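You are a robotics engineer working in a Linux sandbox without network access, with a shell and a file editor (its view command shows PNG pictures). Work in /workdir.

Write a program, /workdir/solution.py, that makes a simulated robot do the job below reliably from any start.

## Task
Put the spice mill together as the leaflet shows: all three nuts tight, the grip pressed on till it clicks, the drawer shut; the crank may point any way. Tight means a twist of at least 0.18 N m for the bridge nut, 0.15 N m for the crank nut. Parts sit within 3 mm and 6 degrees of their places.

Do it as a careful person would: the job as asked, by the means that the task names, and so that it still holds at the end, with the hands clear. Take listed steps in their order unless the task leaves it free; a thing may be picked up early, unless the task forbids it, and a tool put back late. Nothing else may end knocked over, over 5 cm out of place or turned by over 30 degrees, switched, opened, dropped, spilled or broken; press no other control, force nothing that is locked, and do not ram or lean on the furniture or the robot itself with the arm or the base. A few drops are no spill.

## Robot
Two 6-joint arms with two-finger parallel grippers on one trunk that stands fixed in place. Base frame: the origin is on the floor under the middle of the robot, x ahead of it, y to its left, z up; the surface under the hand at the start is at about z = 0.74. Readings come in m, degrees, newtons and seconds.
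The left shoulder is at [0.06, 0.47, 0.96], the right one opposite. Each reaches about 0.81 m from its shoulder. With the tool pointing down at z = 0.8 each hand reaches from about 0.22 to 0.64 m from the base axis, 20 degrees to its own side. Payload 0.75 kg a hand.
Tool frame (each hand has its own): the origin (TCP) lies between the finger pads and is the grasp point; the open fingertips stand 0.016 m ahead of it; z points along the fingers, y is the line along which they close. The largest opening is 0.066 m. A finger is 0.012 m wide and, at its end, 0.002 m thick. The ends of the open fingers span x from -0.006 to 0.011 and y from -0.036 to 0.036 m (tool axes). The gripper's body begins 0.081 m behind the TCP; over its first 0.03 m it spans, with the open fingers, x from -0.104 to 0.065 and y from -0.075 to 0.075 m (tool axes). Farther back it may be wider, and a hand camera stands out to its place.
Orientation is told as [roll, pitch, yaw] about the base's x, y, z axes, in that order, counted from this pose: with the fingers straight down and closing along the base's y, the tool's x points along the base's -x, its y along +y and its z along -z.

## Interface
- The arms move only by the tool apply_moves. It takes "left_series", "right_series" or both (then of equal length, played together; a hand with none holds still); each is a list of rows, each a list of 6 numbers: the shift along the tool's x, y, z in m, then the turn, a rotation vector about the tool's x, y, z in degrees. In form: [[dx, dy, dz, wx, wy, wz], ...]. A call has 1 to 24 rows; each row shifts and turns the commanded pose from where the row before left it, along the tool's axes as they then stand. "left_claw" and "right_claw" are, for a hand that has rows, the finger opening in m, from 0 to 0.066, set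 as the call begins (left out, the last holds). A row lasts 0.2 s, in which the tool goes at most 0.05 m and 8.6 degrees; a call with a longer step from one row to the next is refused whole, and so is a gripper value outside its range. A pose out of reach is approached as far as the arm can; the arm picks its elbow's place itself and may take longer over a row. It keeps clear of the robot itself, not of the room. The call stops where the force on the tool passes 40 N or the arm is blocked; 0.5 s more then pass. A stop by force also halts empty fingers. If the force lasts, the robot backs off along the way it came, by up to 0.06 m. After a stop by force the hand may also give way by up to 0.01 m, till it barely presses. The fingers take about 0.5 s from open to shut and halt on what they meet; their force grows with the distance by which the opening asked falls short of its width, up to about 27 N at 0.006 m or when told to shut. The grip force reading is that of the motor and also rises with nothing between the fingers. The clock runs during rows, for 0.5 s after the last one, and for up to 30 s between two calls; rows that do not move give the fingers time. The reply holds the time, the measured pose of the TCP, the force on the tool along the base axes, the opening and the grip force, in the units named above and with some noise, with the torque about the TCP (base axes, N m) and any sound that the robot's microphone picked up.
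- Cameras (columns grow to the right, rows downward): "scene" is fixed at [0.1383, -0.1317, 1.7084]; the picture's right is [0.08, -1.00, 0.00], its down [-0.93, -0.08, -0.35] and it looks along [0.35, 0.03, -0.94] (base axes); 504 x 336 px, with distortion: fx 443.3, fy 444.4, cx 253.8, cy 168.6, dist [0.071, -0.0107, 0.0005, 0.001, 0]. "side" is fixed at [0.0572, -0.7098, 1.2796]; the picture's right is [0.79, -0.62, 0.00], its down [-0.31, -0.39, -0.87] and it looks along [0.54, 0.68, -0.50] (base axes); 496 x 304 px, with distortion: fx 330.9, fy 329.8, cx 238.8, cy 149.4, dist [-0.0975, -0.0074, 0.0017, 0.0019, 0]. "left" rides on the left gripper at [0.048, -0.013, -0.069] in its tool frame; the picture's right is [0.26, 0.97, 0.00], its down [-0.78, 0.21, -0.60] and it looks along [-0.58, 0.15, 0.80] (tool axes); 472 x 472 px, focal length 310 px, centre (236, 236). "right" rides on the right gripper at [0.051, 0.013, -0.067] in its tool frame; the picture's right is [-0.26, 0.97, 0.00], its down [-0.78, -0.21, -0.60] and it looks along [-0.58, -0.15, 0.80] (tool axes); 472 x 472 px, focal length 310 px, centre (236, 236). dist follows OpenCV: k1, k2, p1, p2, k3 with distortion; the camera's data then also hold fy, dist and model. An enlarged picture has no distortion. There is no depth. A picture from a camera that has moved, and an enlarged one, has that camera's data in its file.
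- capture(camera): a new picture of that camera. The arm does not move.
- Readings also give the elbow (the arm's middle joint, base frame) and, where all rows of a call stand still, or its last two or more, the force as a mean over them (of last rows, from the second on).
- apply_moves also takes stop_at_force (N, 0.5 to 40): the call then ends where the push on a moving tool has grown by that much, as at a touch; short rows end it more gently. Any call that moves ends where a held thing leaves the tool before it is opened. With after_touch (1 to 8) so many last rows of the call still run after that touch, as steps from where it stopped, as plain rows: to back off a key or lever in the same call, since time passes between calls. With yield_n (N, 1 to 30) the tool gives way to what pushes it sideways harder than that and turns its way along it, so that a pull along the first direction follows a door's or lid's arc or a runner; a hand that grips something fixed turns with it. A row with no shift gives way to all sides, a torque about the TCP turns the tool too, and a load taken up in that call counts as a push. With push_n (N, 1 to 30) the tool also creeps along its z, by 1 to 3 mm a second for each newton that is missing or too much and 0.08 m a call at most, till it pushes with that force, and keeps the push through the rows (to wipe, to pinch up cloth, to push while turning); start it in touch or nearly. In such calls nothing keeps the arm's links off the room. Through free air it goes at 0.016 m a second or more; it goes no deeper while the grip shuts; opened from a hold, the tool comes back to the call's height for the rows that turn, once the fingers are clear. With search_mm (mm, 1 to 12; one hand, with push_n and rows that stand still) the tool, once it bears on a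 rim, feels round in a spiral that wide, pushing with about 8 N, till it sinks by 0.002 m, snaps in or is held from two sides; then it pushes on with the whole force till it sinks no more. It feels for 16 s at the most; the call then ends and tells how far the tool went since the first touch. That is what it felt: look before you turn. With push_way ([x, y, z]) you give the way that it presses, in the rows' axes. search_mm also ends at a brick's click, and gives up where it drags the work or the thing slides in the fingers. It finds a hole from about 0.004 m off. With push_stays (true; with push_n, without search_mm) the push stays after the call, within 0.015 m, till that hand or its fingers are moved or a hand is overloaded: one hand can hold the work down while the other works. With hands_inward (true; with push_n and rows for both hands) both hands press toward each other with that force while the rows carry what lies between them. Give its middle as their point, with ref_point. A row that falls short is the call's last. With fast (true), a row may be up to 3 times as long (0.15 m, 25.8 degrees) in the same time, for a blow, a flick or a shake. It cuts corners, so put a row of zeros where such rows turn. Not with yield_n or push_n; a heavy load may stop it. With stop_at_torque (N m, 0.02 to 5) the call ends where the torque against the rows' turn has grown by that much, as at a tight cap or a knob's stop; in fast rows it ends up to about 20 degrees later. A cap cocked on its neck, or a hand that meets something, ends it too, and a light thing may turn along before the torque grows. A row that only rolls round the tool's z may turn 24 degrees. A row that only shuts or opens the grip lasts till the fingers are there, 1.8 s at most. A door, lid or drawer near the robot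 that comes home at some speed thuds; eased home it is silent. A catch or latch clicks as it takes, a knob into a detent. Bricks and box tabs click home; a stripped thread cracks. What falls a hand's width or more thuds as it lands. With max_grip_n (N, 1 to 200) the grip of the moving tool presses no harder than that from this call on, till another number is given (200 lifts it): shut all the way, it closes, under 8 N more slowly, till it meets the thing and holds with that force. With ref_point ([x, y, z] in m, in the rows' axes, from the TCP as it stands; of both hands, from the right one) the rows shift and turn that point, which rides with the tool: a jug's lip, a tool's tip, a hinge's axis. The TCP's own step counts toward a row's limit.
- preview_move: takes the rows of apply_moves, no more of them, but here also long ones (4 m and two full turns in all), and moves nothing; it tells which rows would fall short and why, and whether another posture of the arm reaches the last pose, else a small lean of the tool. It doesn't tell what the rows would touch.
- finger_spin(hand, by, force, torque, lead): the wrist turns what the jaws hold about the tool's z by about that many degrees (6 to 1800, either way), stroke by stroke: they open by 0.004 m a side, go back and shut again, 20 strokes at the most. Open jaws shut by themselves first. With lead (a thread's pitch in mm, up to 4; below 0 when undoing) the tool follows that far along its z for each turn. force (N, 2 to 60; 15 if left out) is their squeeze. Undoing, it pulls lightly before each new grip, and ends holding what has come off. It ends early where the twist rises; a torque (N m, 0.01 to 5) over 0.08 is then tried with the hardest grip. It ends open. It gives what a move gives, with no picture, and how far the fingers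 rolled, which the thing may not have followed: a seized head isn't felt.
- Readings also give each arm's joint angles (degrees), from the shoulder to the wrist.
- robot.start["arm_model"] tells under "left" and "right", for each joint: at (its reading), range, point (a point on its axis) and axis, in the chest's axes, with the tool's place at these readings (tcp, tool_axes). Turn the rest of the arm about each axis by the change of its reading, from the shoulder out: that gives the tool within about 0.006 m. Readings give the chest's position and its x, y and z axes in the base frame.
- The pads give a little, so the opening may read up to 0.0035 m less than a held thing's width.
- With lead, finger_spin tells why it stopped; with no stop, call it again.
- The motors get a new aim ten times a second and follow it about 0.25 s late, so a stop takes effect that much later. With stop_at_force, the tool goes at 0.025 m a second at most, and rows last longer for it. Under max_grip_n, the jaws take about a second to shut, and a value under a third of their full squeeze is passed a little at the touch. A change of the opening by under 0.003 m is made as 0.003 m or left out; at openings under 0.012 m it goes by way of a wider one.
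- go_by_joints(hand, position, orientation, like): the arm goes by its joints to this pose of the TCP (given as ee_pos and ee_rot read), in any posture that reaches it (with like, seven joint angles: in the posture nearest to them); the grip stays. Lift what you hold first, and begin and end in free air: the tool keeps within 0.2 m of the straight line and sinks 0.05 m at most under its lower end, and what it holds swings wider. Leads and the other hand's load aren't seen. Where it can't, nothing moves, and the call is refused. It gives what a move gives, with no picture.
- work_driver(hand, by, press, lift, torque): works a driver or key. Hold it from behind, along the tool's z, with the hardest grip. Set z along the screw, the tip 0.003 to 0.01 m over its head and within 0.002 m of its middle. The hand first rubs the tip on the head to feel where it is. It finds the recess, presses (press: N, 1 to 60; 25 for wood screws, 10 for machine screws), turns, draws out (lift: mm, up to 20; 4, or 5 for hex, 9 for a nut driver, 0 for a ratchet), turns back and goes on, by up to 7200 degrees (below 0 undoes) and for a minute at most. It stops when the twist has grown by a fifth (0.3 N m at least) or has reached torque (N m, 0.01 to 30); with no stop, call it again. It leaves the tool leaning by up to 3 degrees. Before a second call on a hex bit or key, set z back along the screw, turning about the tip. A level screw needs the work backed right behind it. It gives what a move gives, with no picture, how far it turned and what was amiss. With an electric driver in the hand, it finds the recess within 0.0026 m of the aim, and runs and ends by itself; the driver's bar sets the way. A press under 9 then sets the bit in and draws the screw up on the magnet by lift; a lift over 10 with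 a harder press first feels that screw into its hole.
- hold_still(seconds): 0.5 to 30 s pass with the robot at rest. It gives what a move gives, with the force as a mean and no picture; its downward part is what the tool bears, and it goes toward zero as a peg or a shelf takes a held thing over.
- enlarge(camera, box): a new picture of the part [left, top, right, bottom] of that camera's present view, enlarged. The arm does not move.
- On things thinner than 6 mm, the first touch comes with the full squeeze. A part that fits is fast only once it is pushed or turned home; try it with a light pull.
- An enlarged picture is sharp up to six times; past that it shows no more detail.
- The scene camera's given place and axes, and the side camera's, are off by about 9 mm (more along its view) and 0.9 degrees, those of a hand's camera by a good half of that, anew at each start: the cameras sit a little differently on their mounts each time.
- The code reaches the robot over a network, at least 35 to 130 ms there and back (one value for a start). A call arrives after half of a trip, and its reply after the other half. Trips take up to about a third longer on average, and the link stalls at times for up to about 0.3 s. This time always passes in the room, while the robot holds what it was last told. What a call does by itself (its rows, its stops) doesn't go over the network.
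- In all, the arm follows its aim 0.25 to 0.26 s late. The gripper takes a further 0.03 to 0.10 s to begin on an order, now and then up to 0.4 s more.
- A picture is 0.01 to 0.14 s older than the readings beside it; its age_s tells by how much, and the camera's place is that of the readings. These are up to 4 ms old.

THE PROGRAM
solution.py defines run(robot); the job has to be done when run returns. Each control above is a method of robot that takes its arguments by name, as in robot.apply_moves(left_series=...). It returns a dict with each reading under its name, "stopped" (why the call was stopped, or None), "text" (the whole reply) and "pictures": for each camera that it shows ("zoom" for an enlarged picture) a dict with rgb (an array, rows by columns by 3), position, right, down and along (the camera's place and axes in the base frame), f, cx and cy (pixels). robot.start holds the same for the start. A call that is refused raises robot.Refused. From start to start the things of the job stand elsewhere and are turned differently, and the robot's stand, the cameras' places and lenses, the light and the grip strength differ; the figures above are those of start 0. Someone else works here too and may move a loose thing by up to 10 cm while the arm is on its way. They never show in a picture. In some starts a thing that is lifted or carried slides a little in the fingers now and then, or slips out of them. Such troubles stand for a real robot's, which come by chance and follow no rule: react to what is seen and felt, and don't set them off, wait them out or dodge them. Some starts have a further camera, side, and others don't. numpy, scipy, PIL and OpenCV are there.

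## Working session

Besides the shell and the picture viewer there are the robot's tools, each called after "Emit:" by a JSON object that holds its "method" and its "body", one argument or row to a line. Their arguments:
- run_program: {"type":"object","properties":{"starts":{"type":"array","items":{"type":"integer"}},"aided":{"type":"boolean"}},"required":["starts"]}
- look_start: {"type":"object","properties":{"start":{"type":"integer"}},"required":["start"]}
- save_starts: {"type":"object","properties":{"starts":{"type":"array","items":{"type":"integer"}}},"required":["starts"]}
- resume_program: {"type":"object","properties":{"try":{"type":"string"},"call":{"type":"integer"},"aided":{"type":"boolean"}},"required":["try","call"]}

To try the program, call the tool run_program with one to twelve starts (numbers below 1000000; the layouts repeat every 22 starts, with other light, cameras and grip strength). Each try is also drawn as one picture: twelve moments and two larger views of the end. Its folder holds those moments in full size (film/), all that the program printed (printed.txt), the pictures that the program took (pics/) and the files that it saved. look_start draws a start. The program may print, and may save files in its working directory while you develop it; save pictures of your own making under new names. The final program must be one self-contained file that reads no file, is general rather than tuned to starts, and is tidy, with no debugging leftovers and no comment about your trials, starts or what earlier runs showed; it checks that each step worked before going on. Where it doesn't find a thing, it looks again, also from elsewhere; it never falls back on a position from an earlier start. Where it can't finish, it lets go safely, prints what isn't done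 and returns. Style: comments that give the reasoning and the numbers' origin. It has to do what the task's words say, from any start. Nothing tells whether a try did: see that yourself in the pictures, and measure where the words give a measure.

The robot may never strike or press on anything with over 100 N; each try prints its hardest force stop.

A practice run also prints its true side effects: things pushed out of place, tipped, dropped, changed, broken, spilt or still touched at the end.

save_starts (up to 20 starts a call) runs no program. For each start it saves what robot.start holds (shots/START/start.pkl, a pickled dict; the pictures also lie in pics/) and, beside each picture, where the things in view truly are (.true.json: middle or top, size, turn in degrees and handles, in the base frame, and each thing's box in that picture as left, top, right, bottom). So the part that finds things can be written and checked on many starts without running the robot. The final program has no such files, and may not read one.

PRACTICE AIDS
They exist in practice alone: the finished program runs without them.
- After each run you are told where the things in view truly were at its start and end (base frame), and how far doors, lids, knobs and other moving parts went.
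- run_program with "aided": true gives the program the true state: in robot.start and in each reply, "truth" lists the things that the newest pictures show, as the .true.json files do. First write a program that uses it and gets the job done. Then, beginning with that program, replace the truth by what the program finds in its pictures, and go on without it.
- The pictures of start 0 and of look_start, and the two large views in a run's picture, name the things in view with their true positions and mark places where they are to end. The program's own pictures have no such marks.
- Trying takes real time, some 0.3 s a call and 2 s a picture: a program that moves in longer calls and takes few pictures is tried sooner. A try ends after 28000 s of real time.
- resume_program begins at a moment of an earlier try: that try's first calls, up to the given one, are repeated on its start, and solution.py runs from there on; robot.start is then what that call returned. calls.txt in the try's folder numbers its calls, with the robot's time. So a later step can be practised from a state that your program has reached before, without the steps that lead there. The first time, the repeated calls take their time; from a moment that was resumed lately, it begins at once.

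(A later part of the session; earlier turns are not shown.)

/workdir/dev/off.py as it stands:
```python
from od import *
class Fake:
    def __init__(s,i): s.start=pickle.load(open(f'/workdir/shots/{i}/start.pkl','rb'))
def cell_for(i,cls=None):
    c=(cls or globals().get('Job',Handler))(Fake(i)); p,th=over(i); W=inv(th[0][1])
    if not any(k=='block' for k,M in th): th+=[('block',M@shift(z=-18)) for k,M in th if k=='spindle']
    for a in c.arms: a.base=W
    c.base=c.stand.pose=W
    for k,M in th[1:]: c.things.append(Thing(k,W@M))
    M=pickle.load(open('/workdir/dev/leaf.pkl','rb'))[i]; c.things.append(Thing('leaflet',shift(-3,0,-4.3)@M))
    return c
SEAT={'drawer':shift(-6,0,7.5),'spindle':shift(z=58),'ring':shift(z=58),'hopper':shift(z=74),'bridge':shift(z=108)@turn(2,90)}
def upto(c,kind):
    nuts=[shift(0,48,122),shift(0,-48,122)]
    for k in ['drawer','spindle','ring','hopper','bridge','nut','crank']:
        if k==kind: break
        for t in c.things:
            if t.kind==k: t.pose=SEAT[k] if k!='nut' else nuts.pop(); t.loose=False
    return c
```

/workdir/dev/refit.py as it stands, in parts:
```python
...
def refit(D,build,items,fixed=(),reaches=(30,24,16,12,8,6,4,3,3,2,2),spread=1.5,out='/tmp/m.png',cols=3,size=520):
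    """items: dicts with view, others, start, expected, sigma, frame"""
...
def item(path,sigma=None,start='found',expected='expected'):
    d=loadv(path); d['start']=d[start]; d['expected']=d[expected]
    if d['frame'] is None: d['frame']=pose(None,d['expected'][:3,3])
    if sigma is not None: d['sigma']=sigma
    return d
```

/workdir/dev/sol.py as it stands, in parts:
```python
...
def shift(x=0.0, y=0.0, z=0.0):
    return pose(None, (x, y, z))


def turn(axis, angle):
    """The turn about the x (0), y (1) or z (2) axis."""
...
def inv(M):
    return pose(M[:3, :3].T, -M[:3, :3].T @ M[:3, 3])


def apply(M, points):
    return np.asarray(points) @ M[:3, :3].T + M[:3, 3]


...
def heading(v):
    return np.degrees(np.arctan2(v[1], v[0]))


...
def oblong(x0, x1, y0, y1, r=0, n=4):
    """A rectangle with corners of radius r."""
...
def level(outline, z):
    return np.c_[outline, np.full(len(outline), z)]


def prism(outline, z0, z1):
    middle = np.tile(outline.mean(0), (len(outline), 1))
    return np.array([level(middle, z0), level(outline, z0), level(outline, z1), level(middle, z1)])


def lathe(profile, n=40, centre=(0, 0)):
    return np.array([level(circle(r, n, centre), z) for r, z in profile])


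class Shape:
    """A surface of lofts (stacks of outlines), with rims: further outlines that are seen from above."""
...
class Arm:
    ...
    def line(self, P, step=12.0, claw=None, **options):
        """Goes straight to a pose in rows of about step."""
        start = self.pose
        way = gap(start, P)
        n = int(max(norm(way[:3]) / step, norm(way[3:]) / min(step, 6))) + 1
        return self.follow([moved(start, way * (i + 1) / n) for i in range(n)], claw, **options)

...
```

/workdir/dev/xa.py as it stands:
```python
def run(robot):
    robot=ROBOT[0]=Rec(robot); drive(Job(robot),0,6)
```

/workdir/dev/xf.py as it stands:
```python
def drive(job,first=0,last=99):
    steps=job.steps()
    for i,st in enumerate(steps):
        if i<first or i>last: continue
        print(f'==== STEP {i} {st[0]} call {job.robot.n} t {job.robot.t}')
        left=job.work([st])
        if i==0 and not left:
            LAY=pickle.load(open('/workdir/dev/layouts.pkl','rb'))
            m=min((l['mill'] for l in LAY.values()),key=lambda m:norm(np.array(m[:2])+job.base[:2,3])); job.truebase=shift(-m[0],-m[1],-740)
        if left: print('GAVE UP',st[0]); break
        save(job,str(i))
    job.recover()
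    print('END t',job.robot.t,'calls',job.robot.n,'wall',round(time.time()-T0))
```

View /tmp/m.png

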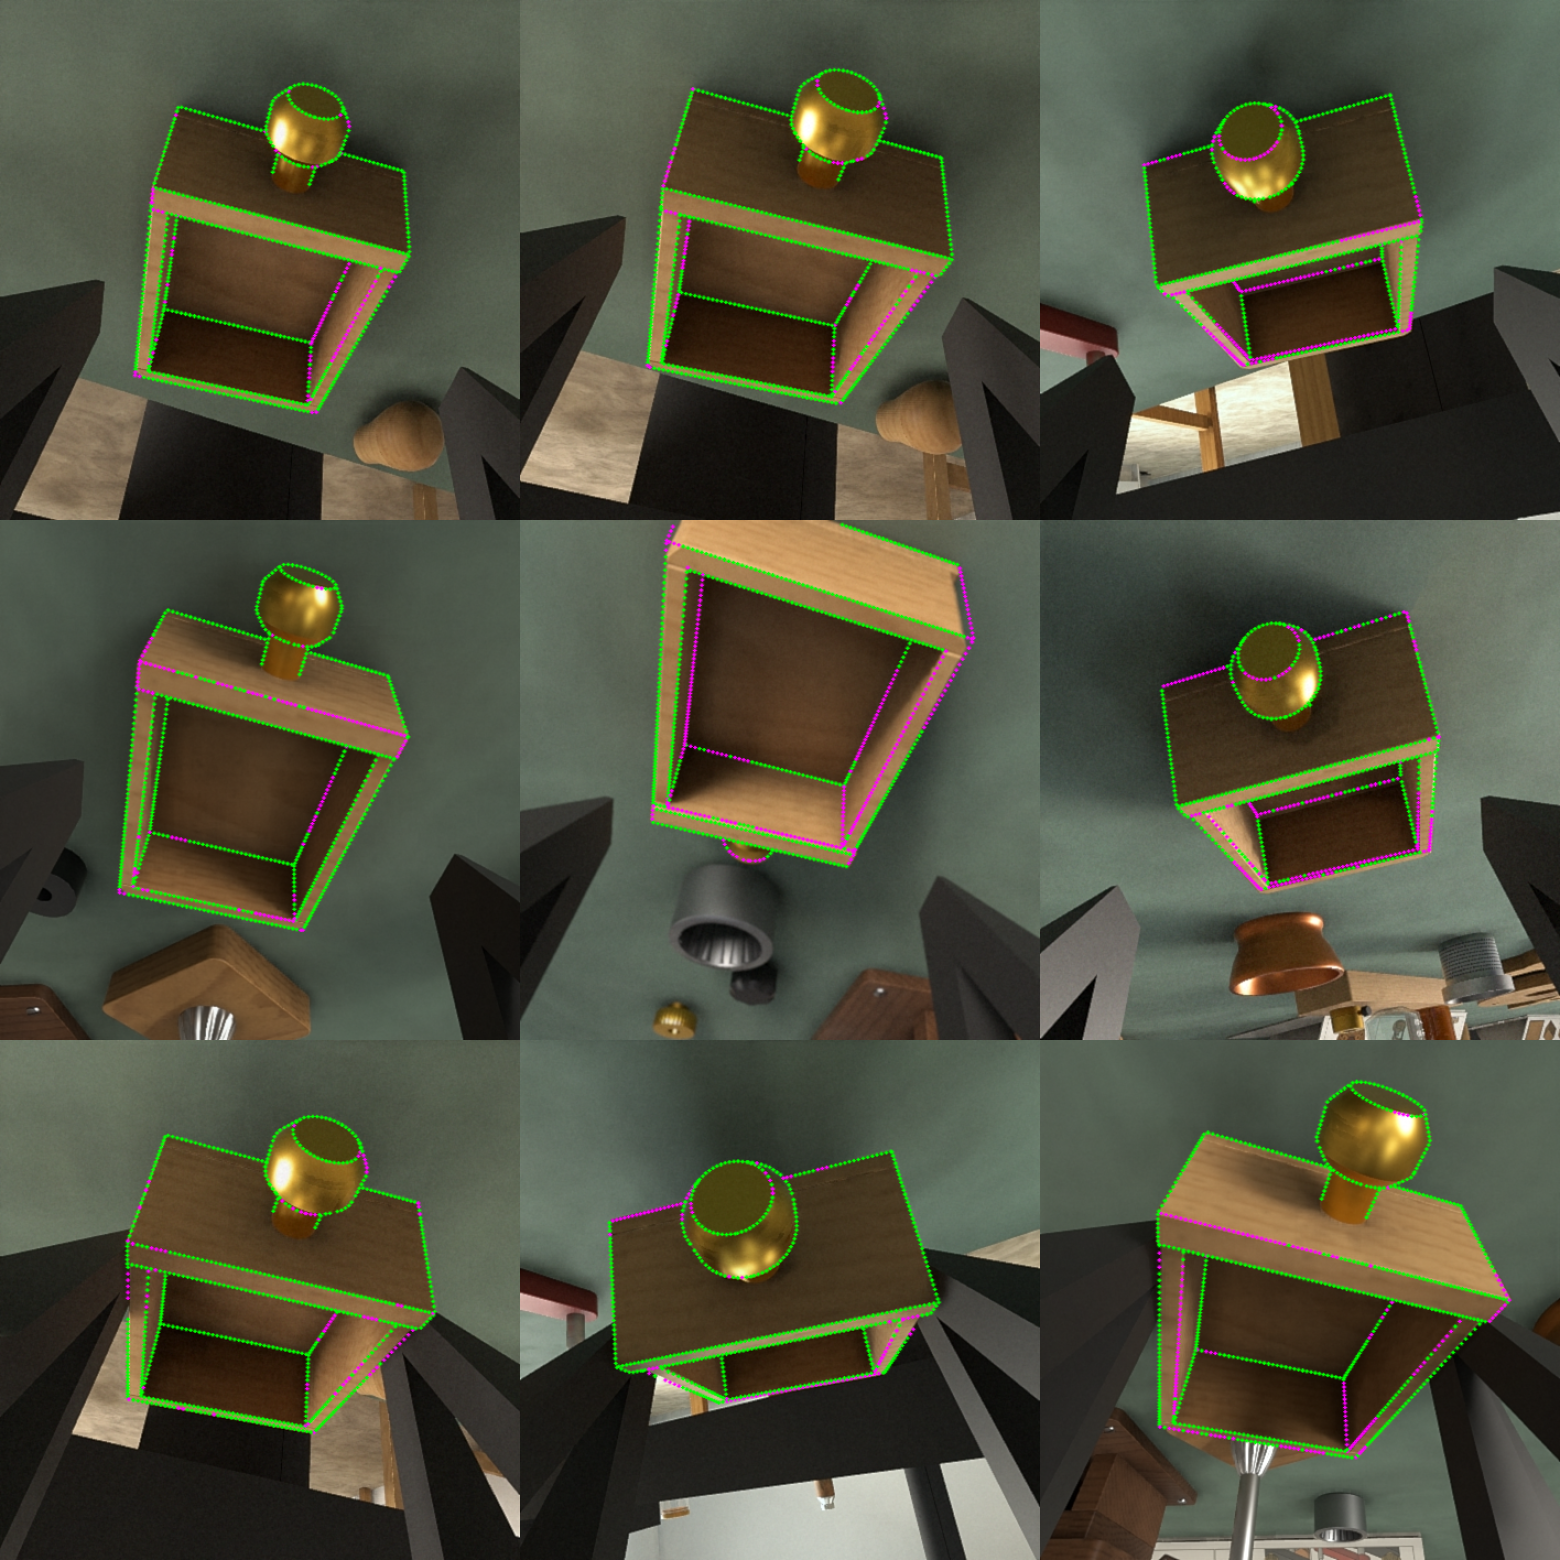

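```bash
cd /workdir; grep -h '!' runs/036_start*/printed.txt | cut -c1-200; grep "Trying\|LEFT\|SEATED\|SHUT" runs/036_start[257]/printed.txt | cut -c15-130
cat > dev/rf_drawer.py <<'E'
from refit import *
R='/workdir/runs/036_start%d/v%04d_drawer.pkl'
its=[item(R%a,(4,4,.7,.3,.3,2)) for a in ((9,87),(9,89),(5,91),(7,87),(2,91),(2,129),(5,198),(7,186))]
for it in its: F=it['found']; it['start']=it['expected']=shift(*F[:2,3])@turn(2,heading(F[:2,0]))
its+=[item(R%a,(3,1.5,3,2,5,2)) for a in ((9,98),(5,108),(7,105),(2,142))]
D=dict(w=29,H=32,h=30,back=35,wall=4,bw=4,front=-30,floor=4,kz=16,sr=4.5,s1=8,r1=6.5,k2=11,r2=8.7,k3=18.5,r3=6,k4=15.5,r4=8.6)
def b(d):
    outer,inner=oblong(d.front,d.back,-d.w,d.w),oblong(d.front,d.back-d.bw,-d.w+d.wall,d.w-d.wall)
    box=np.array([level(outer*0,0),level(outer,0),level(outer,d.h),level(inner,d.h),level(inner,d.floor),level(inner*0,d.floor)])
    knob=lathe([(d.sr,0),(d.sr,d.s1),(d.r1,d.s1+.3),(d.r2,d.k2),(d.r4,d.k4),(d.r3,d.k3),(0,d.k3)],24)
    return Shape([box,prism(oblong(-36,d.front,-d.w,d.w),0,d.H),apply(shift(-36,0,d.kz)@turn(1,-90),knob)])
refit(D,b,its,('w',),cols=4,size=400,out='/tmp/m2.png')
E
cat > dev/rf_spindle.py <<'E'
from refit import *
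R='/workdir/runs/036_start%d/v%04d_spindle.pkl'
its=[item(R%a,(4,4,.7,.3,.3,.1)) for a in ((9,165),(9,167),(5,283),(5,285),(7,264),(7,266),(2,227),(2,229))]
for it in its: F=it['found']; it['start']=it['expected']=shift(*F[:2,3],18)
its+=[item(R%a,(.3,.3,.1,1,1,.1)) for a in ((2,314),(5,320),(7,300))]
its+=[item(R%a,(2,.5,2,2,5,2)) for a in ((9,179),(5,308),(7,291),(2,251))]
D=dict(R=13,h=2,r2=6.5,z2=19,r=5,sh=86,t=3,tip=105.5,ch=.9,c2=.3)
def b(d):
    return Shape([lathe([(0,-11),(3.5,-11),(3.5,0),(d.R,0),(d.R,d.h),(d.r2,d.z2),(d.r,d.z2),(d.r,d.sh),(d.t,d.sh),(d.t,d.tip-d.ch),(d.t-d.ch,d.tip),(0,d.tip)],32)])
refit(D,b,its,(),cols=5,size=400,reaches=(16,12,8,6,4,3,3,2,2))
E
cd dev; python rf_drawer.py & python rf_spindle.py > /tmp/sp.txt; wait; cat /tmp/sp.txt
```

```text
   ! 474 {'stopped': 'stopped in row 7 (left hand): the held thing left the tool; the commanded pose is now the measured one', 'stopped in row 7 (left hand)': 
   ! 374 {'stopped': 'stopped in row 6 (left hand): the held thing left the tool; the commanded pose is now the measured one', 'heard': 'thud', 'stopped in row
2/printed.txt:  SEATED drawer 0.56 276 [-3.   -2.45  0.54 -1.03  2.19  2.72]
2/printed.txt:  SHUT 11.166839255927272 0.6 [ 0.36  0.16  1.27 -0.19  0.4   0.83]
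2/printed.txt:  LEFT spindle 11 9.5 [-0.17 -1.15  9.45 -0.77 -1.04  0.1 ]
2/printed.txt:  LEFT spindle 11 11.1 [-0.81 -0.99 11.1  -0.96 -0.98 -0.04]
2/printed.txt:  LEFT spindle 11 1.1 [-1.94  0.6   1.05  0.04  0.13 -0.36]
2/printed.txt:  SEATED spindle 0.62 105 [ 0.27 -0.37  0.7  -0.37 -0.34  0.  ]
2/printed.txt:  LEFT ring 16 6.7 [ 0.51  0.13  6.72  1.54 -2.03  0.06]
2/printed.txt:  LEFT ring 16 5.7 [ 1.05  0.98  5.66  0.7  -0.21  0.13]
2/printed.txt:  LEFT ring 16 1.2 [-1.01 -0.72  1.18  0.73 -0.97  0.09]
2/printed.txt:  SEATED ring 0.77 92 [-0.33 -0.56  0.34  0.27 -0.08 -0.  ]
2/printed.txt:Trying to put the hopper on: the left arm was stopped on its way: stopped in row 7 (left hand): the he
2/printed.txt:Trying to put the hopper on: the hopper is not where it was.
2/printed.txt:Trying to put the hopper on: the hopper is not where it was.
2/printed.txt:  LEFT hopper 10 -0.4 [-2.3  -1.34 -0.4   1.29 -1.87  0.48]
2/printed.txt:  SEATED hopper 0.72 198 [-0.73  0.28 -0.21 -0.14 -0.23 -0.  ]
2/printed.txt:  LEFT bridge 55.5 -4.0 [ 0.52  1.53 -4.04  0.52 -1.17  0.35]
2/printed.txt:  LEFT bridge 36 -0.7 [ 0.5  -1.04 -0.68  0.15 -0.75  0.18]
2/printed.txt:  LEFT bridge 22 -0.2 [-0.11  1.74 -0.15  1.36 -1.11 -0.31]
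2/printed.txt:  SEATED bridge 0.84 118 [-0.33 -0.16 -0.01  0.08 -0.18 -0.56]
5/printed.txt:Trying to put the drawer in: the drawer did not go into its opening.
5/printed.txt:  SEATED drawer 0.52 307 [-1.9  -2.23  0.84 -0.77  2.09  2.46]
5/printed.txt:  SHUT 11.482106844510291 0.5 [ 3.48 -0.14  0.51 -0.03  0.2  -0.03]
5/printed.txt:  LEFT spindle 11 -0.6 [-0.27 -0.01 -0.64 -0.21 -0.02 -0.12]
5/printed.txt:  SEATED spindle 0.78 95 [ 0.48 -0.05  0.7  -0.19 -0.33  0.  ]
5/printed.txt:  LEFT ring 16 1.0 [-0.92  0.3   0.96 -0.23 -0.99  0.39]
5/printed.txt:  SEATED ring 0.8 89 [-0.6   0.2   0.11 -0.33 -0.33  0.  ]
5/printed.txt:  LEFT hopper 10 0.9 [-1.72  0.32  0.92 -0.9  -0.72 -0.02]
5/printed.txt:  SEATED hopper 0.79 185 [-0.48  0.25 -0.23  0.17 -0.17  0.  ]
5/printed.txt:  LEFT bridge 55.5 -1.8 [ 2.39 -1.07 -1.78  0.26 -0.94 -0.16]
5/printed.txt:  LEFT bridge 36 -0.7 [-0.39  0.19 -0.74 -0.37  0.09  0.13]
5/printed.txt:  LEFT bridge 22 0.9 [-0.63  0.89  0.94  0.99 -1.36  0.37]
5/printed.txt:  SEATED bridge 0.83 111 [ 0.03 -0.72  0.34  0.15 -0.43 -0.14]
7/printed.txt:Trying to put the drawer in: the drawer did not go into its opening.
7/printed.txt:  SEATED drawer 0.64 356 [-3.37  0.73  3.66 -0.41  0.19 -4.  ]
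7/printed.txt:  SHUT 11.525254366485647 0.57 [-1.54  0.39  1.2   0.34  0.31 -0.58]
7/printed.txt:  LEFT spindle 11 -0.8 [-0.74 -0.41 -0.77  0.05  0.06  0.09]
7/printed.txt:  SEATED spindle 0.79 113 [ 0.17 -0.68  1.05 -0.23 -0.3   0.  ]
7/printed.txt:  LEFT ring 16 -1.3 [-0.91  0.4  -1.3  -0.    0.12  0.  ]
7/printed.txt:  SEATED ring 0.72 103 [-0.23  0.59  0.33 -0.21 -0.26  0.  ]
7/printed.txt:Trying to put the hopper on: the left arm was stopped on its way: stopped in row 6 (left hand): the he
7/printed.txt:Trying to put the hopper on: the hopper is not where it was.
7/printed.txt:  LEFT hopper 10 3.5 [-1.21 -1.39  3.53 -1.39 -1.14  0.3 ]
7/printed.txt:  LEFT hopper 10 0.4 [ 0.12 -1.18  0.36 -0.4  -0.68 -0.28]
7/printed.txt:  SEATED hopper 0.79 226 [ 1.53 -1.11 -0.16  0.28  0.02 -0.  ]
7/printed.txt:  LEFT bridge 55.5 -1.2 [-0.25 -0.28 -1.22  0.33  0.39  0.26]
7/printed.txt:  LEFT bridge 36 0.3 [ 0.98 -0.84  0.3  -0.42 -0.41 -0.5 ]
7/printed.txt:  LEFT bridge 22 -0.2 [ 0.05  0.08 -0.21 -0.33 -0.24  0.22]
7/printed.txt:  SEATED bridge 0.76 173 [0.06 0.26 0.65 0.2  0.07 0.09]
{'w': 29.0, 'H': 32.09, 'h': 30.31, 'back': 34.09, 'wall': 3.83, 'bw': 4.13, 'front': -30.3, 'floor': 4.53, 'kz': 16.88, 'sr': 4.48, 's1': 7.84, 'r1': 6.14, 'k2': 10.52, 'r2': 8.56, 'k3': 19.23, 'r3': 6.05, 'k4': 15.6, 'r4': 8.6}
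0.88 [-2.2  -1.18  0.21 -0.02  0.05  0.23] [-196.03   22.92    0.21   -0.07   -0.02 -169.7 ]
0.89 [-2.08 -1.17 -0.11  0.04  0.03  0.21] [-195.98   22.77   -0.11   -0.05    0.06 -169.71]
0.91 [-3.46  1.67  0.93  0.12 -0.13 -0.82] [-184.5   -72.45    0.94   -0.16   -0.2   162.76]
0.8 [-0.48  1.91  0.61  0.    0.02  0.1 ] [-188.66  179.38    0.61    0.      0.02  -23.53]
0.58 [ 0.53 -0.7  -0.02 -0.   -0.04  0.23] [-156.71  210.85   -0.02   -0.03   -0.03   88.97]
0.86 [ 2.15  1.93  0.84  0.03 -0.01 -0.44] [-185.43  222.14    0.84    0.02   -0.02   60.63]
0.93 [-2.95  1.55  0.72  0.12 -0.13 -0.97] [-183.73  -77.96    0.73   -0.17   -0.19  163.09]
0.8 [ 1.    0.9   0.43  0.03 -0.02  0.21] [-187.95  179.57    0.43    0.03   -0.01  -23.24]
0.84 [-0.27  0.14  3.59 -0.19 -1.09 -0.26] [-197.86   24.18   28.1    -0.38    0.74 -169.67]
0.85 [-1.9  -1.42  3.65  1.97 -1.83  1.46] [-184.12  -74.26   28.62   -0.49   -0.49  161.87]
0.79 [ 0.77  0.55 -1.97  0.26 -0.84  0.24] [-187.88  183.58   33.18    0.5     0.13  -23.22]
0.88 [-1.47  0.08  3.22  0.42 -3.21  0.24] [-187.29  221.79   36.78   -0.14   -0.28   60.53]
{'R': 13.14, 'h': 2.12, 'r2': 5.0, 'z2': 20.22, 'r': 5.04, 'sh': 86.24, 't': 3.02, 'tip': 105.69, 'ch': 0.43, 'c2': 0.3}
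0.69 [ 0.71 -0.28  0.04  0.1  -0.02 -0.  ] [-38.47 197.37  18.04   0.1   -0.02  -0.  ]
0.68 [ 1.12 -0.4   0.07  0.11 -0.02  0.  ] [-38.07 197.56  18.07   0.11  -0.02   0.  ]
0.81 [ 1.17 -0.55  0.07  0.02  0.   -0.  ] [ 73.57 104.36  18.07   0.02   0.    -0.  ]
0.77 [ 1.5  -0.65  0.11  0.06 -0.01  0.  ] [ 73.88 104.55  18.11   0.06  -0.01   0.  ]
0.71 [ 0.6  -0.93  0.03  0.03 -0.06  0.  ] [-73.33 144.57  18.03   0.03  -0.06   0.  ]
0.71 [ 0.67 -0.9   0.1   0.04 -0.06  0.  ] [-73.34 144.39  18.1    0.04  -0.06   0.  ]
0.57 [-0.44  0.32 -0.04  0.01 -0.02  0.  ] [ 62.23 163.07  17.96   0.01  -0.02   0.  ]
0.58 [-0.7   0.4  -0.16  0.03 -0.04 -0.  ] [ 62.21 163.05  17.84   0.03  -0.04  -0.  ]
0.67 [-0.   -0.01  0.    0.    0.01  0.  ] [ -0.52   0.89  57.3   -0.02  -0.1  -40.06]
0.84 [ 0.03  0.03  0.    0.02  0.21 -0.  ] [ -0.67   0.55  59.01   0.18   0.23 -39.95]
0.69 [-0.01 -0.05  0.    0.25 -0.07 -0.  ] [ -0.38   0.7   58.08   0.39   0.   -40.07]
0.35 [ 0.42 -0.03  0.25  1.31 -0.81 -0.46] [-40.63 194.51  46.05  -1.44   0.01 -23.46]
0.71 [ 0.03  0.    0.33 -0.09 -0.15  0.04] [ -0.94   0.12  74.2    0.12  -0.16 -39.93]
0.63 [ 0.35  0.1   0.74  0.16 -0.08 -0.11] [  0.61  -0.02  75.8   -0.42  -0.69 -39.92]
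0.68 [ 0.61 -0.   -0.31  0.2   1.52 -0.27] [ -0.6    0.16  76.82   0.16   1.53 -39.91]
```

View /tmp/m.png

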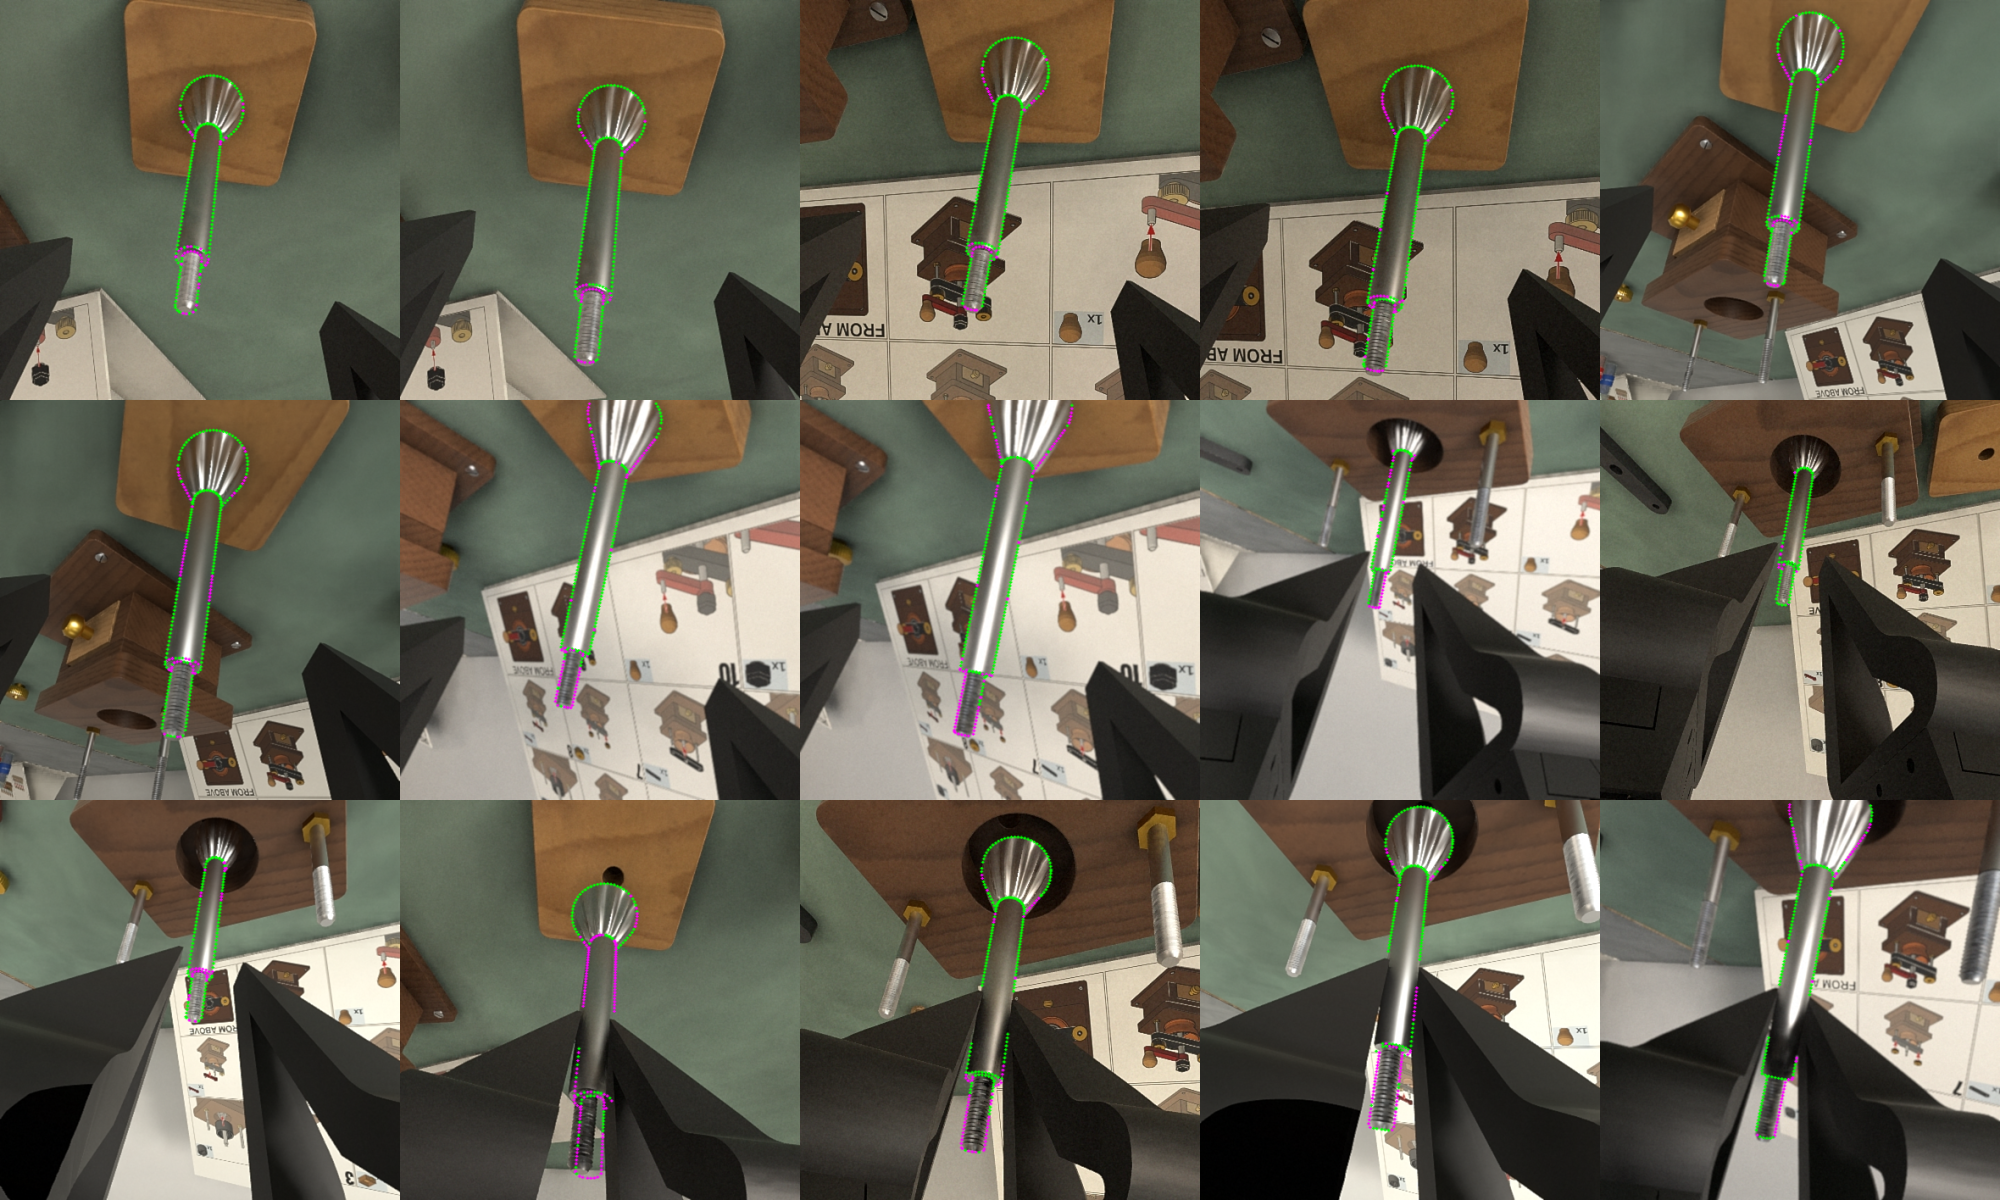

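```bash
cd /workdir; awk '$1>=455 && $1<=486' runs/036_start2/moves.txt | cut -c1-260; echo; awk '$1>=364 && $1<=378' runs/036_start7/moves.txt | cut -c1-420; sed -n '/STEP 5/,/STEP 6/p' runs/036_start2/printed.txt | grep -v "sink\|wiggle" | cut -c1-150;  sed -n '/STEP 5/,/STEP 6/p' runs/036_start7/printed.txt | grep -v "sink\|wiggle" | cut -c1-150
```

```text
455 574.3 apply l 1 [-0.1 -1.6 11.   0.6 -0.8  0.1] {} -> [0.5394, 0.319, 0.8346] [-13.2, -3.4, 0.0] F [-0.1, -0.4, 0.9] T [0.03, 0.05, -0.04] w 0.0658 0.0 
457 575.9 apply l 4 [ 6.6  1.3 30.5  0.7 -0.1  0.2] {} -> [0.5336, 0.3133, 0.8042] [-14.2, -3.9, 0.0] F [0.3, 0.6, 0.2] T [0.03, 0.06, -0.02] w 0.0658 0.0 
459 577.3 apply l 3 [-1.2 -1.5  3.9 -1.   1.2 -0.1] {} -> [0.5315, 0.3115, 0.7978] [-12.9, -2.3, -0.4] F [-2.7, 0.0, 0.1] T [-0.01, -0.03, 0.04] w 0.0658 0.0 
460 578.3 apply l 2 [-3.8 -0.9  0.3  0.3 -0.4 -0.1] {} -> [0.5343, 0.3108, 0.7984] [-13.0, -2.5, -0.4] F [-2.5, 0.6, 0.7] T [0.01, 0.03, -0.04] w 0.0658 0.0 
461 579.7 apply l 4 [-0.5 -0.7 11.8  0.2 -0.2 -0.2] {'left_claw': 0.022} -> [0.5355, 0.3076, 0.787] [-13.3, -2.7, 0.0] F [-2.1, 0.4, 1.1] T [0.02, 0.06, -0.03] w 0.0221 0.1 
462 581.1 apply l 4 [ 0.5 -0.9  6.4 -0.1  0.   0.2] {} -> [0.5356, 0.3051, 0.7806] [-13.3, -2.6, -0.1] F [-1.6, 0.7, 0.3] T [0.04, 0.07, -0.02] w 0.0221 0.1 
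463 581.8 apply l 1 [ 0.4  0.5  1.5 -0.1 -0.1  0.1] {} -> [0.536, 0.3051, 0.7797] [-13.3, -2.7, 0.0] F [-1.2, 0.5, 0.5] T [0.04, 0.07, -0.06] w 0.0221 0.1 
464 582.6 apply l 1 [ 0.8  0.3  0.8 -0.1  0.   0.2] {} -> [0.5358, 0.3038, 0.7794] [-13.2, -2.8, -0.2] F [-2.5, 0.6, 1.4] T [0.02, 0.0, -0.01] w 0.0221 0.0 
465 583.4 apply l 1 [ 0.6  1.5  0.4  0.   0.1 -0. ] {} -> [0.5363, 0.3038, 0.7793] [-13.2, -3.0, -0.4] F [0.4, 0.4, 1.3] T [-0.01, 0.05, 0.03] w 0.0221 0.1 
466 584.2 apply l 1 [ 1.1  1.4 -0.3  0.   0.2 -0.3] {} -> [0.5365, 0.3048, 0.7791] [-13.2, -3.0, -0.4] F [-0.1, -0.1, 0.6] T [0.06, -0.03, -0.03] w 0.0221 0.1 
467 585.0 apply l 1 [ 1.2  0.4 -0.1  0.   0.2 -0.3] {} -> [0.5356, 0.3047, 0.7786] [-13.4, -2.8, -0.2] F [0.5, -0.6, -0.5] T [0.0, -0.06, -0.01] w 0.0221 0.1 
468 586.2 apply l 2 [0. 0. 0. 0. 0. 0.] {'max_grip_n': 200, 'left_claw': 0.0} -> [0.5351, 0.3051, 0.7781] [-13.4, -2.7, -0.2] F [2.8, -1.2, 2.4] T [-0.01, 0.01, -0.03] w 0.0031 32.6 
469 587.5 apply l 4 [ -0.7  -3.3 -13.6   0.   -0.   -0. ] {} -> [0.5305, 0.3069, 0.7786] [-13.1, -1.4, -0.4] F [3.2, -1.2, -2.3] T [0.0, -0.1, 0.02] w 0.0031 32.8 
470 589.0 apply l 4 [ -5.1  -5.  -13.3   0.3  -1.3   0.1] {} -> [0.5314, 0.3064, 0.7896] [-13.2, -1.6, 0.2] F [1.2, -1.2, -2.7] T [0.08, 0.01, 0.02] w 0.0031 32.6 
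471 590.4 apply l 4 [ -4.2  -4.6 -13.4   0.2  -1.    0.6] {} -> [0.5359, 0.3057, 0.8041] [-13.4, -3.0, -0.1] F [1.3, -0.7, -2.1] T [0.04, -0.02, 0.02] w 0.0031 33.2 
472 591.8 apply l 4 [  0.1  -3.9 -13.4   0.    0.3  -0. ] {} -> [0.5351, 0.306, 0.8159] [-13.3, -2.9, 0.1] F [1.3, -0.6, -3.3] T [0.01, -0.05, 0.04] w 0.0031 32.4 
474 594.3 apply l 9 [  37.  -260.8   56.2    1.     9.1   39.5] {} -> [0.4691, 0.1278, 0.8324] [-12.1, -4.1, -28.9] F [-1.6, 0.8, 0.6] T [-0.05, -0.05, 0.03] w 0.0 26.5 {'stopped': 'stopped in row 7 (left hand): the held thing left the tool; the commanded pose
475 595.7 apply l 4 [ -1.   -3.  -13.6   0.   -0.   -0. ] {} -> [0.4666, 0.1294, 0.8334] [-11.9, -3.1, -28.9] F [1.2, -0.1, -1.2] T [-0.06, -0.03, -0.01] w 0.0 26.3 
476 597.1 apply l 4 [ -3.8  -3.1 -13.6   0.2  -1.    0.2] {} -> [0.4684, 0.1275, 0.8468] [-12.2, -3.7, -28.9] F [0.5, -0.8, -1.5] T [0.0, -0.08, 0.0] w 0.0 25.7 
477 598.5 apply l 4 [ -1.4  -2.4 -13.8  -0.1  -0.4   0. ] {} -> [0.4692, 0.1279, 0.8621] [-12.0, -4.2, -28.7] F [0.4, -0.3, -2.4] T [-0.04, -0.05, -0.01] w 0.0 26.1 
478 600.5 apply l 7 [ -8.1 194.2   2.9  -1.   -4.8 -27.6] {} -> [0.5372, 0.2987, 0.8219] [-13.7, -3.1, -1.1] F [3.8, 0.0, -1.6] T [0.05, 0.06, -0.05] w 0.0 25.6 
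479 602.1 apply l 5 [ 3.8 11.2 23.4 -1.   0.1 -0.4] {} -> [0.5388, 0.3026, 0.8105] [-13.3, -4.4, -0.3] F [0.3, -0.1, 1.4] T [0.0, 0.09, -0.02] w 0.0 26.3 
481 603.6 apply l 4 [ 3.7  2.7  3.4 -1.2  0.9 -0.2] {} -> [0.5355, 0.3057, 0.805] [-12.4, -3.6, -0.5] F [-0.4, -0.2, 1.0] T [0.01, -0.03, 0.03] w 0.0 25.7 
482 604.8 apply l 3 [ 0.3 -0.5  4.2 -0.3  0.1 -0.2] {} -> [0.5346, 0.3067, 0.8008] [-12.0, -3.2, 0.0] F [-1.1, 0.3, 0.9] T [-0.01, 0.08, 0.01] w 0.0 26.4 
483 606.0 apply l 3 [-0.7 -1.4  4.4  0.1 -0.2  0.4] {} -> [0.5331, 0.3046, 0.7951] [-11.8, -2.9, -0.3] F [-1.3, 1.2, 1.0] T [-0.01, 0.06, -0.03] w 0.0 26.3 
484 607.2 apply l 3 [-2.2  0.6  3.9  0.3 -0.5  0.1] {} -> [0.536, 0.3036, 0.7916] [-11.9, -3.6, -0.5] F [-1.4, 0.9, 1.1] T [-0.02, 0.08, -0.03] w 0.0 25.9 
485 608.4 apply l 3 [ 0.8  1.6  3.7  0.2  0.1 -0.2] {} -> [0.536, 0.3023, 0.7888] [-12.4, -3.5, -0.7] F [-1.6, -0.1, 1.4] T [0.01, 0.06, -0.03] w 0.0 25.6 
486 609.6 apply l 3 [ 0.8  2.9  3.4 -0.3 -0.  -0.4] {} -> [0.5376, 0.304, 0.7867] [-12.3, -4.0, -0.2] F [-0.1, 0.3, 1.3] T [-0.02, 0.04, -0.02] w 0.0 25.6 

364 418.4 apply l 4 [-0.7  0.1  6.4 -0.2 -0.2 -0.1] {} -> [0.3969, 0.299, 0.7837] [16.2, -10.0, -35.1] F [-0.9, 0.3, 1.3] T [0.05, 0.05, 0.07] w 0.0216 0.1 
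365 419.4 apply l 2 [ 0.9 -1.1  2.2  0.4  0.2  0.5] {} -> [0.3971, 0.2987, 0.7809] [16.2, -9.6, -35.7] F [-1.0, 1.0, 1.2] T [0.04, -0.02, 0.02] w 0.0216 0.0 
366 420.1 apply l 1 [ 0.8 -0.3 -0.2  0.3 -0.1 -0.2] {} -> [0.3968, 0.2975, 0.7808] [15.8, -9.7, -35.6] F [0.2, 0.4, 0.6] T [0.08, 0.01, -0.04] w 0.0216 0.1 
367 420.9 apply l 1 [ 1.3  0.9  0.  -0.1  0.  -0. ] {} -> [0.3969, 0.2978, 0.7805] [15.7, -9.8, -35.6] F [1.2, -0.4, 0.4] T [0.06, 0.06, 0.05] w 0.0216 0.0 
368 421.6 apply l 1 [ 1.2  0.6 -0.1 -0.2  0.1 -0. ] {} -> [0.3958, 0.2987, 0.7798] [15.7, -9.6, -35.6] F [-0.3, -0.3, -1.0] T [0.07, 0.02, 0.03] w 0.0216 0.1 
369 422.8 apply l 2 [0. 0. 0. 0. 0. 0.] {'max_grip_n': 200, 'left_claw': 0.0} -> [0.3965, 0.3001, 0.7797] [16.1, -9.8, -35.4] F [0.1, -0.3, -0.6] T [-0.02, 0.05, -0.01] w 0.0033 30.1 
370 424.2 apply l 4 [ -2.3   4.2 -13.3  -0.1   0.   -0.1] {} -> [0.394, 0.3016, 0.7869] [16.1, -9.0, -35.7] F [0.1, -1.5, -2.9] T [-0.1, 0.01, -0.04] w 0.0032 30.2 
371 425.5 apply l 4 [ -5.    4.5 -12.9  -0.2  -0.7  -0.6] {} -> [0.3949, 0.3027, 0.7994] [15.9, -9.0, -35.3] F [0.4, 0.1, -3.0] T [-0.08, -0.03, -0.05] w 0.0032 30.4 
372 426.9 apply l 4 [ -4.8   3.4 -13.2  -0.4  -0.7  -0.3] {} -> [0.3969, 0.301, 0.8136] [16.4, -10.1, -35.0] F [0.8, 0.4, -3.5] T [-0.09, -0.03, -0.01] w 0.0032 30.5 
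374 429.2 apply l 6 [ -23.3   43.7 -128.9   -0.9    0.3   -0.9] {} -> [0.3974, 0.3048, 0.9527] [17.4, -10.3, -34.2] F [-0.3, -0.5, -2.1] T [-0.03, -0.03, -0.04] w 0.0 24.1 {'stopped': 'stopped in row 6 (left hand): the held thing left the tool; the commanded pose is now the measured one', 'heard': 'thud', 'stopped in row 6 (left hand)': 'the held thing left the tool; the commanded pose is now the measured one'}
375 430.6 apply l 4 [ -2.4   4.4 -13.2  -0.1   0.   -0.1] {} -> [0.3961, 0.3058, 0.9593] [17.4, -9.4, -34.2] F [0.5, -0.4, -1.6] T [0.0, -0.09, 0.0] w 0.0 23.4 
376 432.0 apply l 4 [ -3.8   4.3 -13.   -0.1  -0.8  -0.4] {} -> [0.3969, 0.3058, 0.9749] [17.4, -10.3, -34.1] F [0.9, -0.5, -0.8] T [0.01, -0.02, -0.02] w 0.0 23.5 
377 433.3 apply l 4 [ -3.    4.1 -13.1  -0.1   0.1  -0.2] {} -> [0.3981, 0.3055, 0.9881] [17.7, -10.4, -33.5] F [1.0, -1.1, -0.9] T [-0.07, -0.06, -0.06] w 0.0 23.9 
378 435.3 apply l 7 [ 28.2 -54.9 156.4   2.2   0.2   1.7] {} -> [0.4016, 0.2968, 0.8309] [15.8, -11.2, -35.6] F [1.3, -0.3, 1.1] T [0.03, 0.04, 0.03] w 0.0 23.8 
==== STEP 5 put the hopper on call 452 t 564.2
PLAN hopper left 0.1 0.1 [-0.   34.02 38.7 ] 14 [-190.  120.    0.    0.    0.  -40.] right 0.1 0.2 [-3.42 33.87 38.12] 24 [ 0.   0.  75.5  0.   0.  7
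   see 456 hopper 0.63 n589 d [ 0.67 -1.47  0.05 -0.66 -0.75  0.  ]
   see 458 hopper 0.63 n646 d [-0.47  0.21  0.55  0.8   0.84  0.  ]
before [ 0.35 -0.55  0.23 -0.19 -0.09 -0.  ]
width 3.1 [-0.15 -0.16 -0.25 -0.19  0.01 -0.  ]
   see 473 hopper 0.49 n642 d [ 0.41  0.15  0.23 -0.77  0.21  0.52]
   ! 474 {'stopped': 'stopped in row 7 (left hand): the held thing left the tool; the commanded pose is now the measured one', 'stopped in row 7 (left
Trying to put the hopper on: the left arm was stopped on its way: stopped in row 7 (left hand): the held thing left the tool; the commanded pose is no
   see 480 hopper 0.02 n603 d [-1.19 -0.66 -0.15 -0.62  0.52 -0.48]
PLAN hopper left 0.1 0.1 [-0.   34.02 38.7 ] 14 [-190.  120.    0.    0.    0.  -40.] right 0.1 0.2 [-3.42 33.87 38.12] 24 [ 0.   0.  75.5  0.   0.  7
   see 496 hopper 0.00 n577 d [-0.66 -0.46 -0.02  0.   -0.    0.  ]
Trying to put the hopper on: the hopper is not where it was.
survey hopper 0.82 [-91.62 235.4   -1.52  -0.15   0.07   0.02]
PLAN hopper left 0.1 0.1 [-0.   34.02 38.7 ] 14 [-190.  120.    0.    0.    0.  -40.] right 0.1 0.2 [-3.42 33.87 38.12] 24 [ 0.   0.  75.5  0.   0.  7
   see 512 hopper 0.69 n583 d [ 0.04 -1.03  1.11  0.22 -0.05  0.  ]
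   see 514 hopper 0.64 n646 d [-0.5   0.2   0.1   0.05  0.08  0.  ]
before [ 0.31 -0.71  0.   -0.05 -0.11 -0.06]
width 3.1 [ 0.02 -0.71  0.01 -0.06 -0.11 -0.16]
   see 528 hopper 0.47 n624 d [ 0.61 -0.45  0.49 -0.49  0.42  0.56]
   see 531 hopper 0.47 n634 d [ 0.04  0.03 -0.07  0.1  -0.07  0.2 ]
   see 543 hopper 0.14 n562 d [-1.78 11.77  6.54  0.9  -0.45  0.  ]
Trying to put the hopper on: the hopper is not where it was.
survey hopper 0.45 [-174.71  207.15   -0.37   -0.03    0.06    1.08]
PLAN hopper right 0.7 0.1 [-5.  33.7 37.4] 33 [ 0.   0.  75.5  0.   0.  50. ]
   see 562 hopper 0.73 n554 d [-2.27 -1.47  2.22 -0.01 -0.02  0.  ]
   see 564 hopper 0.72 n605 d [-0.14 -0.1   0.09  0.03  0.01  0.  ]
before [-0.89 -0.82 -3.17 -0.21  0.36  0.02]
width 3.6 [ 0.3  -1.52 -2.27 -0.3   0.27  0.07]
   see 581 hopper 0.76 n459 d [-1.35 -1.63  0.32  0.17  0.2  -0.15]
   see 617 mill 0.69 n273 d [-0.81 -0.43  0.91 -0.05  0.41 -0.21]
   see 618 hopper 0.72 n446 d [-0.12  0.04 -0.2   0.2   0.26 -0.38]
  LEFT hopper 10 -0.4 [-2.3  -1.34 -0.4   1.29 -1.87  0.48]
   see 640 mill 0.78 n331 d [-0.25 -0.16  0.69  0.13  0.3   0.05]
   see 640 hopper 0.72 n198 d [-0.73  0.28 -0.2  -0.14 -0.23 -0.  ]
  SEATED hopper 0.72 198 [-0.73  0.28 -0.21 -0.14 -0.23 -0.  ]
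CHECKPOINT 5 call 641 t 787.7 wall 1108
==== STEP 6 put the bridge on call 641 t 787.7
==== STEP 5 put the hopper on call 354 t 405.4
PLAN hopper left 0.2 0.5 [ -1.74 -33.98  38.56] 17 [   0.     0.    75.5   -0.    -0.  -110. ]
   see 359 hopper 0.77 n605 d [-1.69 -1.85  2.34 -0.03  0.29  0.  ]
   see 361 hopper 0.74 n624 d [ 0.03  0.09  0.33 -0.05  0.01  0.  ]
before [-0.39 -0.25 -0.29 -0.13  0.18 -0.07]
width 3.3 [ 0.22  1.21 -0.45  0.11 -0.19  0.21]
   see 373 hopper 0.70 n436 d [ 0.01  0.73  0.31  0.47 -0.37  0.01]
   ! 374 {'stopped': 'stopped in row 6 (left hand): the held thing left the tool; the commanded pose is now the measured one', 'heard': 'thud', 'stopp
Trying to put the hopper on: the left arm was stopped on its way: stopped in row 6 (left hand): the held thing left the tool; the commanded pose is no
   see 380 hopper 0.08 n434 d [-4.66  2.49  4.06 -0.36  0.42  1.8 ]
PLAN hopper left 0.2 0.5 [ -1.74 -33.98  38.56] 17 [   0.     0.    75.5   -0.    -0.  -110. ]
   see 393 hopper 0.20 n503 d [ 5.53 17.16  5.42  0.79 -0.74 -0.  ]
Trying to put the hopper on: the hopper is not where it was.
survey hopper 0.86 [-113.69  324.94   -1.16   -0.01    0.05    0.14]
PLAN hopper left 0.2 0.5 [ -1.74 -33.98  38.56] 17 [   0.     0.    75.5   -0.    -0.  -110. ]
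   see 408 hopper 0.76 n605 d [-1.79 -1.93  2.34 -0.07  0.27 -0.  ]
   see 410 hopper 0.75 n630 d [-0.08  0.    0.27  0.01  0.05  0.  ]
before [ 1.68 -0.66 -0.42 -0.26 -0.59  0.51]
width 2.6 [ 1.7  -0.65 -0.5  -0.22 -0.52  0.11]
   see 425 hopper 0.71 n444 d [ 1.92 -1.05  0.66  1.26 -0.63 -1.01]
   see 448 mill 0.81 n185 d [0.24 0.62 0.84 0.09 0.05 0.21]
   see 449 hopper 0.64 n419 d [-0.01 -0.02 -0.06  0.03 -0.06 -0.34]
  LEFT hopper 10 3.5 [-1.21 -1.39  3.53 -1.39 -1.14  0.3 ]
   see 472 mill 0.78 n183 d [0.15 0.59 0.67 0.06 0.   0.16]
   see 473 hopper 0.52 n442 d [ 0.73  0.99 -3.81  1.18 -0.23  0.31]
  LEFT hopper 10 0.4 [ 0.12 -1.18  0.36 -0.4  -0.68 -0.28]
   see 500 mill 0.91 n148 d [0.11 0.4  0.68 0.1  0.09 0.13]
   see 500 hopper 0.79 n226 d [ 1.53 -1.11 -0.16  0.28  0.03 -0.  ]
  SEATED hopper 0.79 226 [ 1.53 -1.11 -0.16  0.28  0.02 -0.  ]
CHECKPOINT 5 call 501 t 575.6 wall 823
==== STEP 6 put the bridge on call 501 t 575.6
```

```bash
cd /workdir
cat > dev/plotlay2.py <<'E'
from off import *
im=np.full((1000,2000,3),255,np.uint8)
col={'drawer':(0,120,200),'block':(0,200,200),'ring':(100,100,100),'hopper':(0,0,255),'bridge':(0,0,0),'crank':(200,0,200),'nut':(0,180,0),'cap':(255,0,0),'grip':(255,180,0),'mill':(0,60,120),'leaflet':(200,200,200)}
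for i in range(20):
    c=cell_for(i); B=inv(c.base); row=[]
    for t in c.things:
        if t.kind not in col: continue
        for k,M in enumerate((t.pose,B@t.pose)):
            P=apply(M,t.shape.points)[:,:2]-((0,0),(500,0))[k]; u=np.c_[500+1000*k-P[:,1],500-P[:,0]]
            cv2.polylines(im,[cv2.convexHull(np.int32(u))],True,col[t.kind],1)
            if t.kind=='grip': cv2.putText(im,str(i),tuple(np.int32(u.mean(0))),0,.5,(0,0,0))
    print(i,B[:2,3].round(),end='; ')
cv2.line(im,(1000,792),(2000,792),(0,0,0))
cv2.imwrite('/tmp/m.png',im[100:900])
E
cd dev; python plotlay2.py
```

```text
0 [ 485. -120.]; 1 [483.  29.]; 2 [585. -70.]; 3 [ 585. -122.]; 4 [585. -19.]; 5 [538.  29.]; 6 [436.  28.]; 7 [536.  27.]; 8 [586. -19.]; 9 [537.  80.]; 10 [586. -20.]; 11 [537. -69.]; 12 [534.  29.]; 13 [ 537. -123.]; 14 [485.  79.]; 15 [587. -20.]; 16 [532.  31.]; 17 [488.  78.]; 18 [583. -16.]; 19 [438.  31.]; 
```

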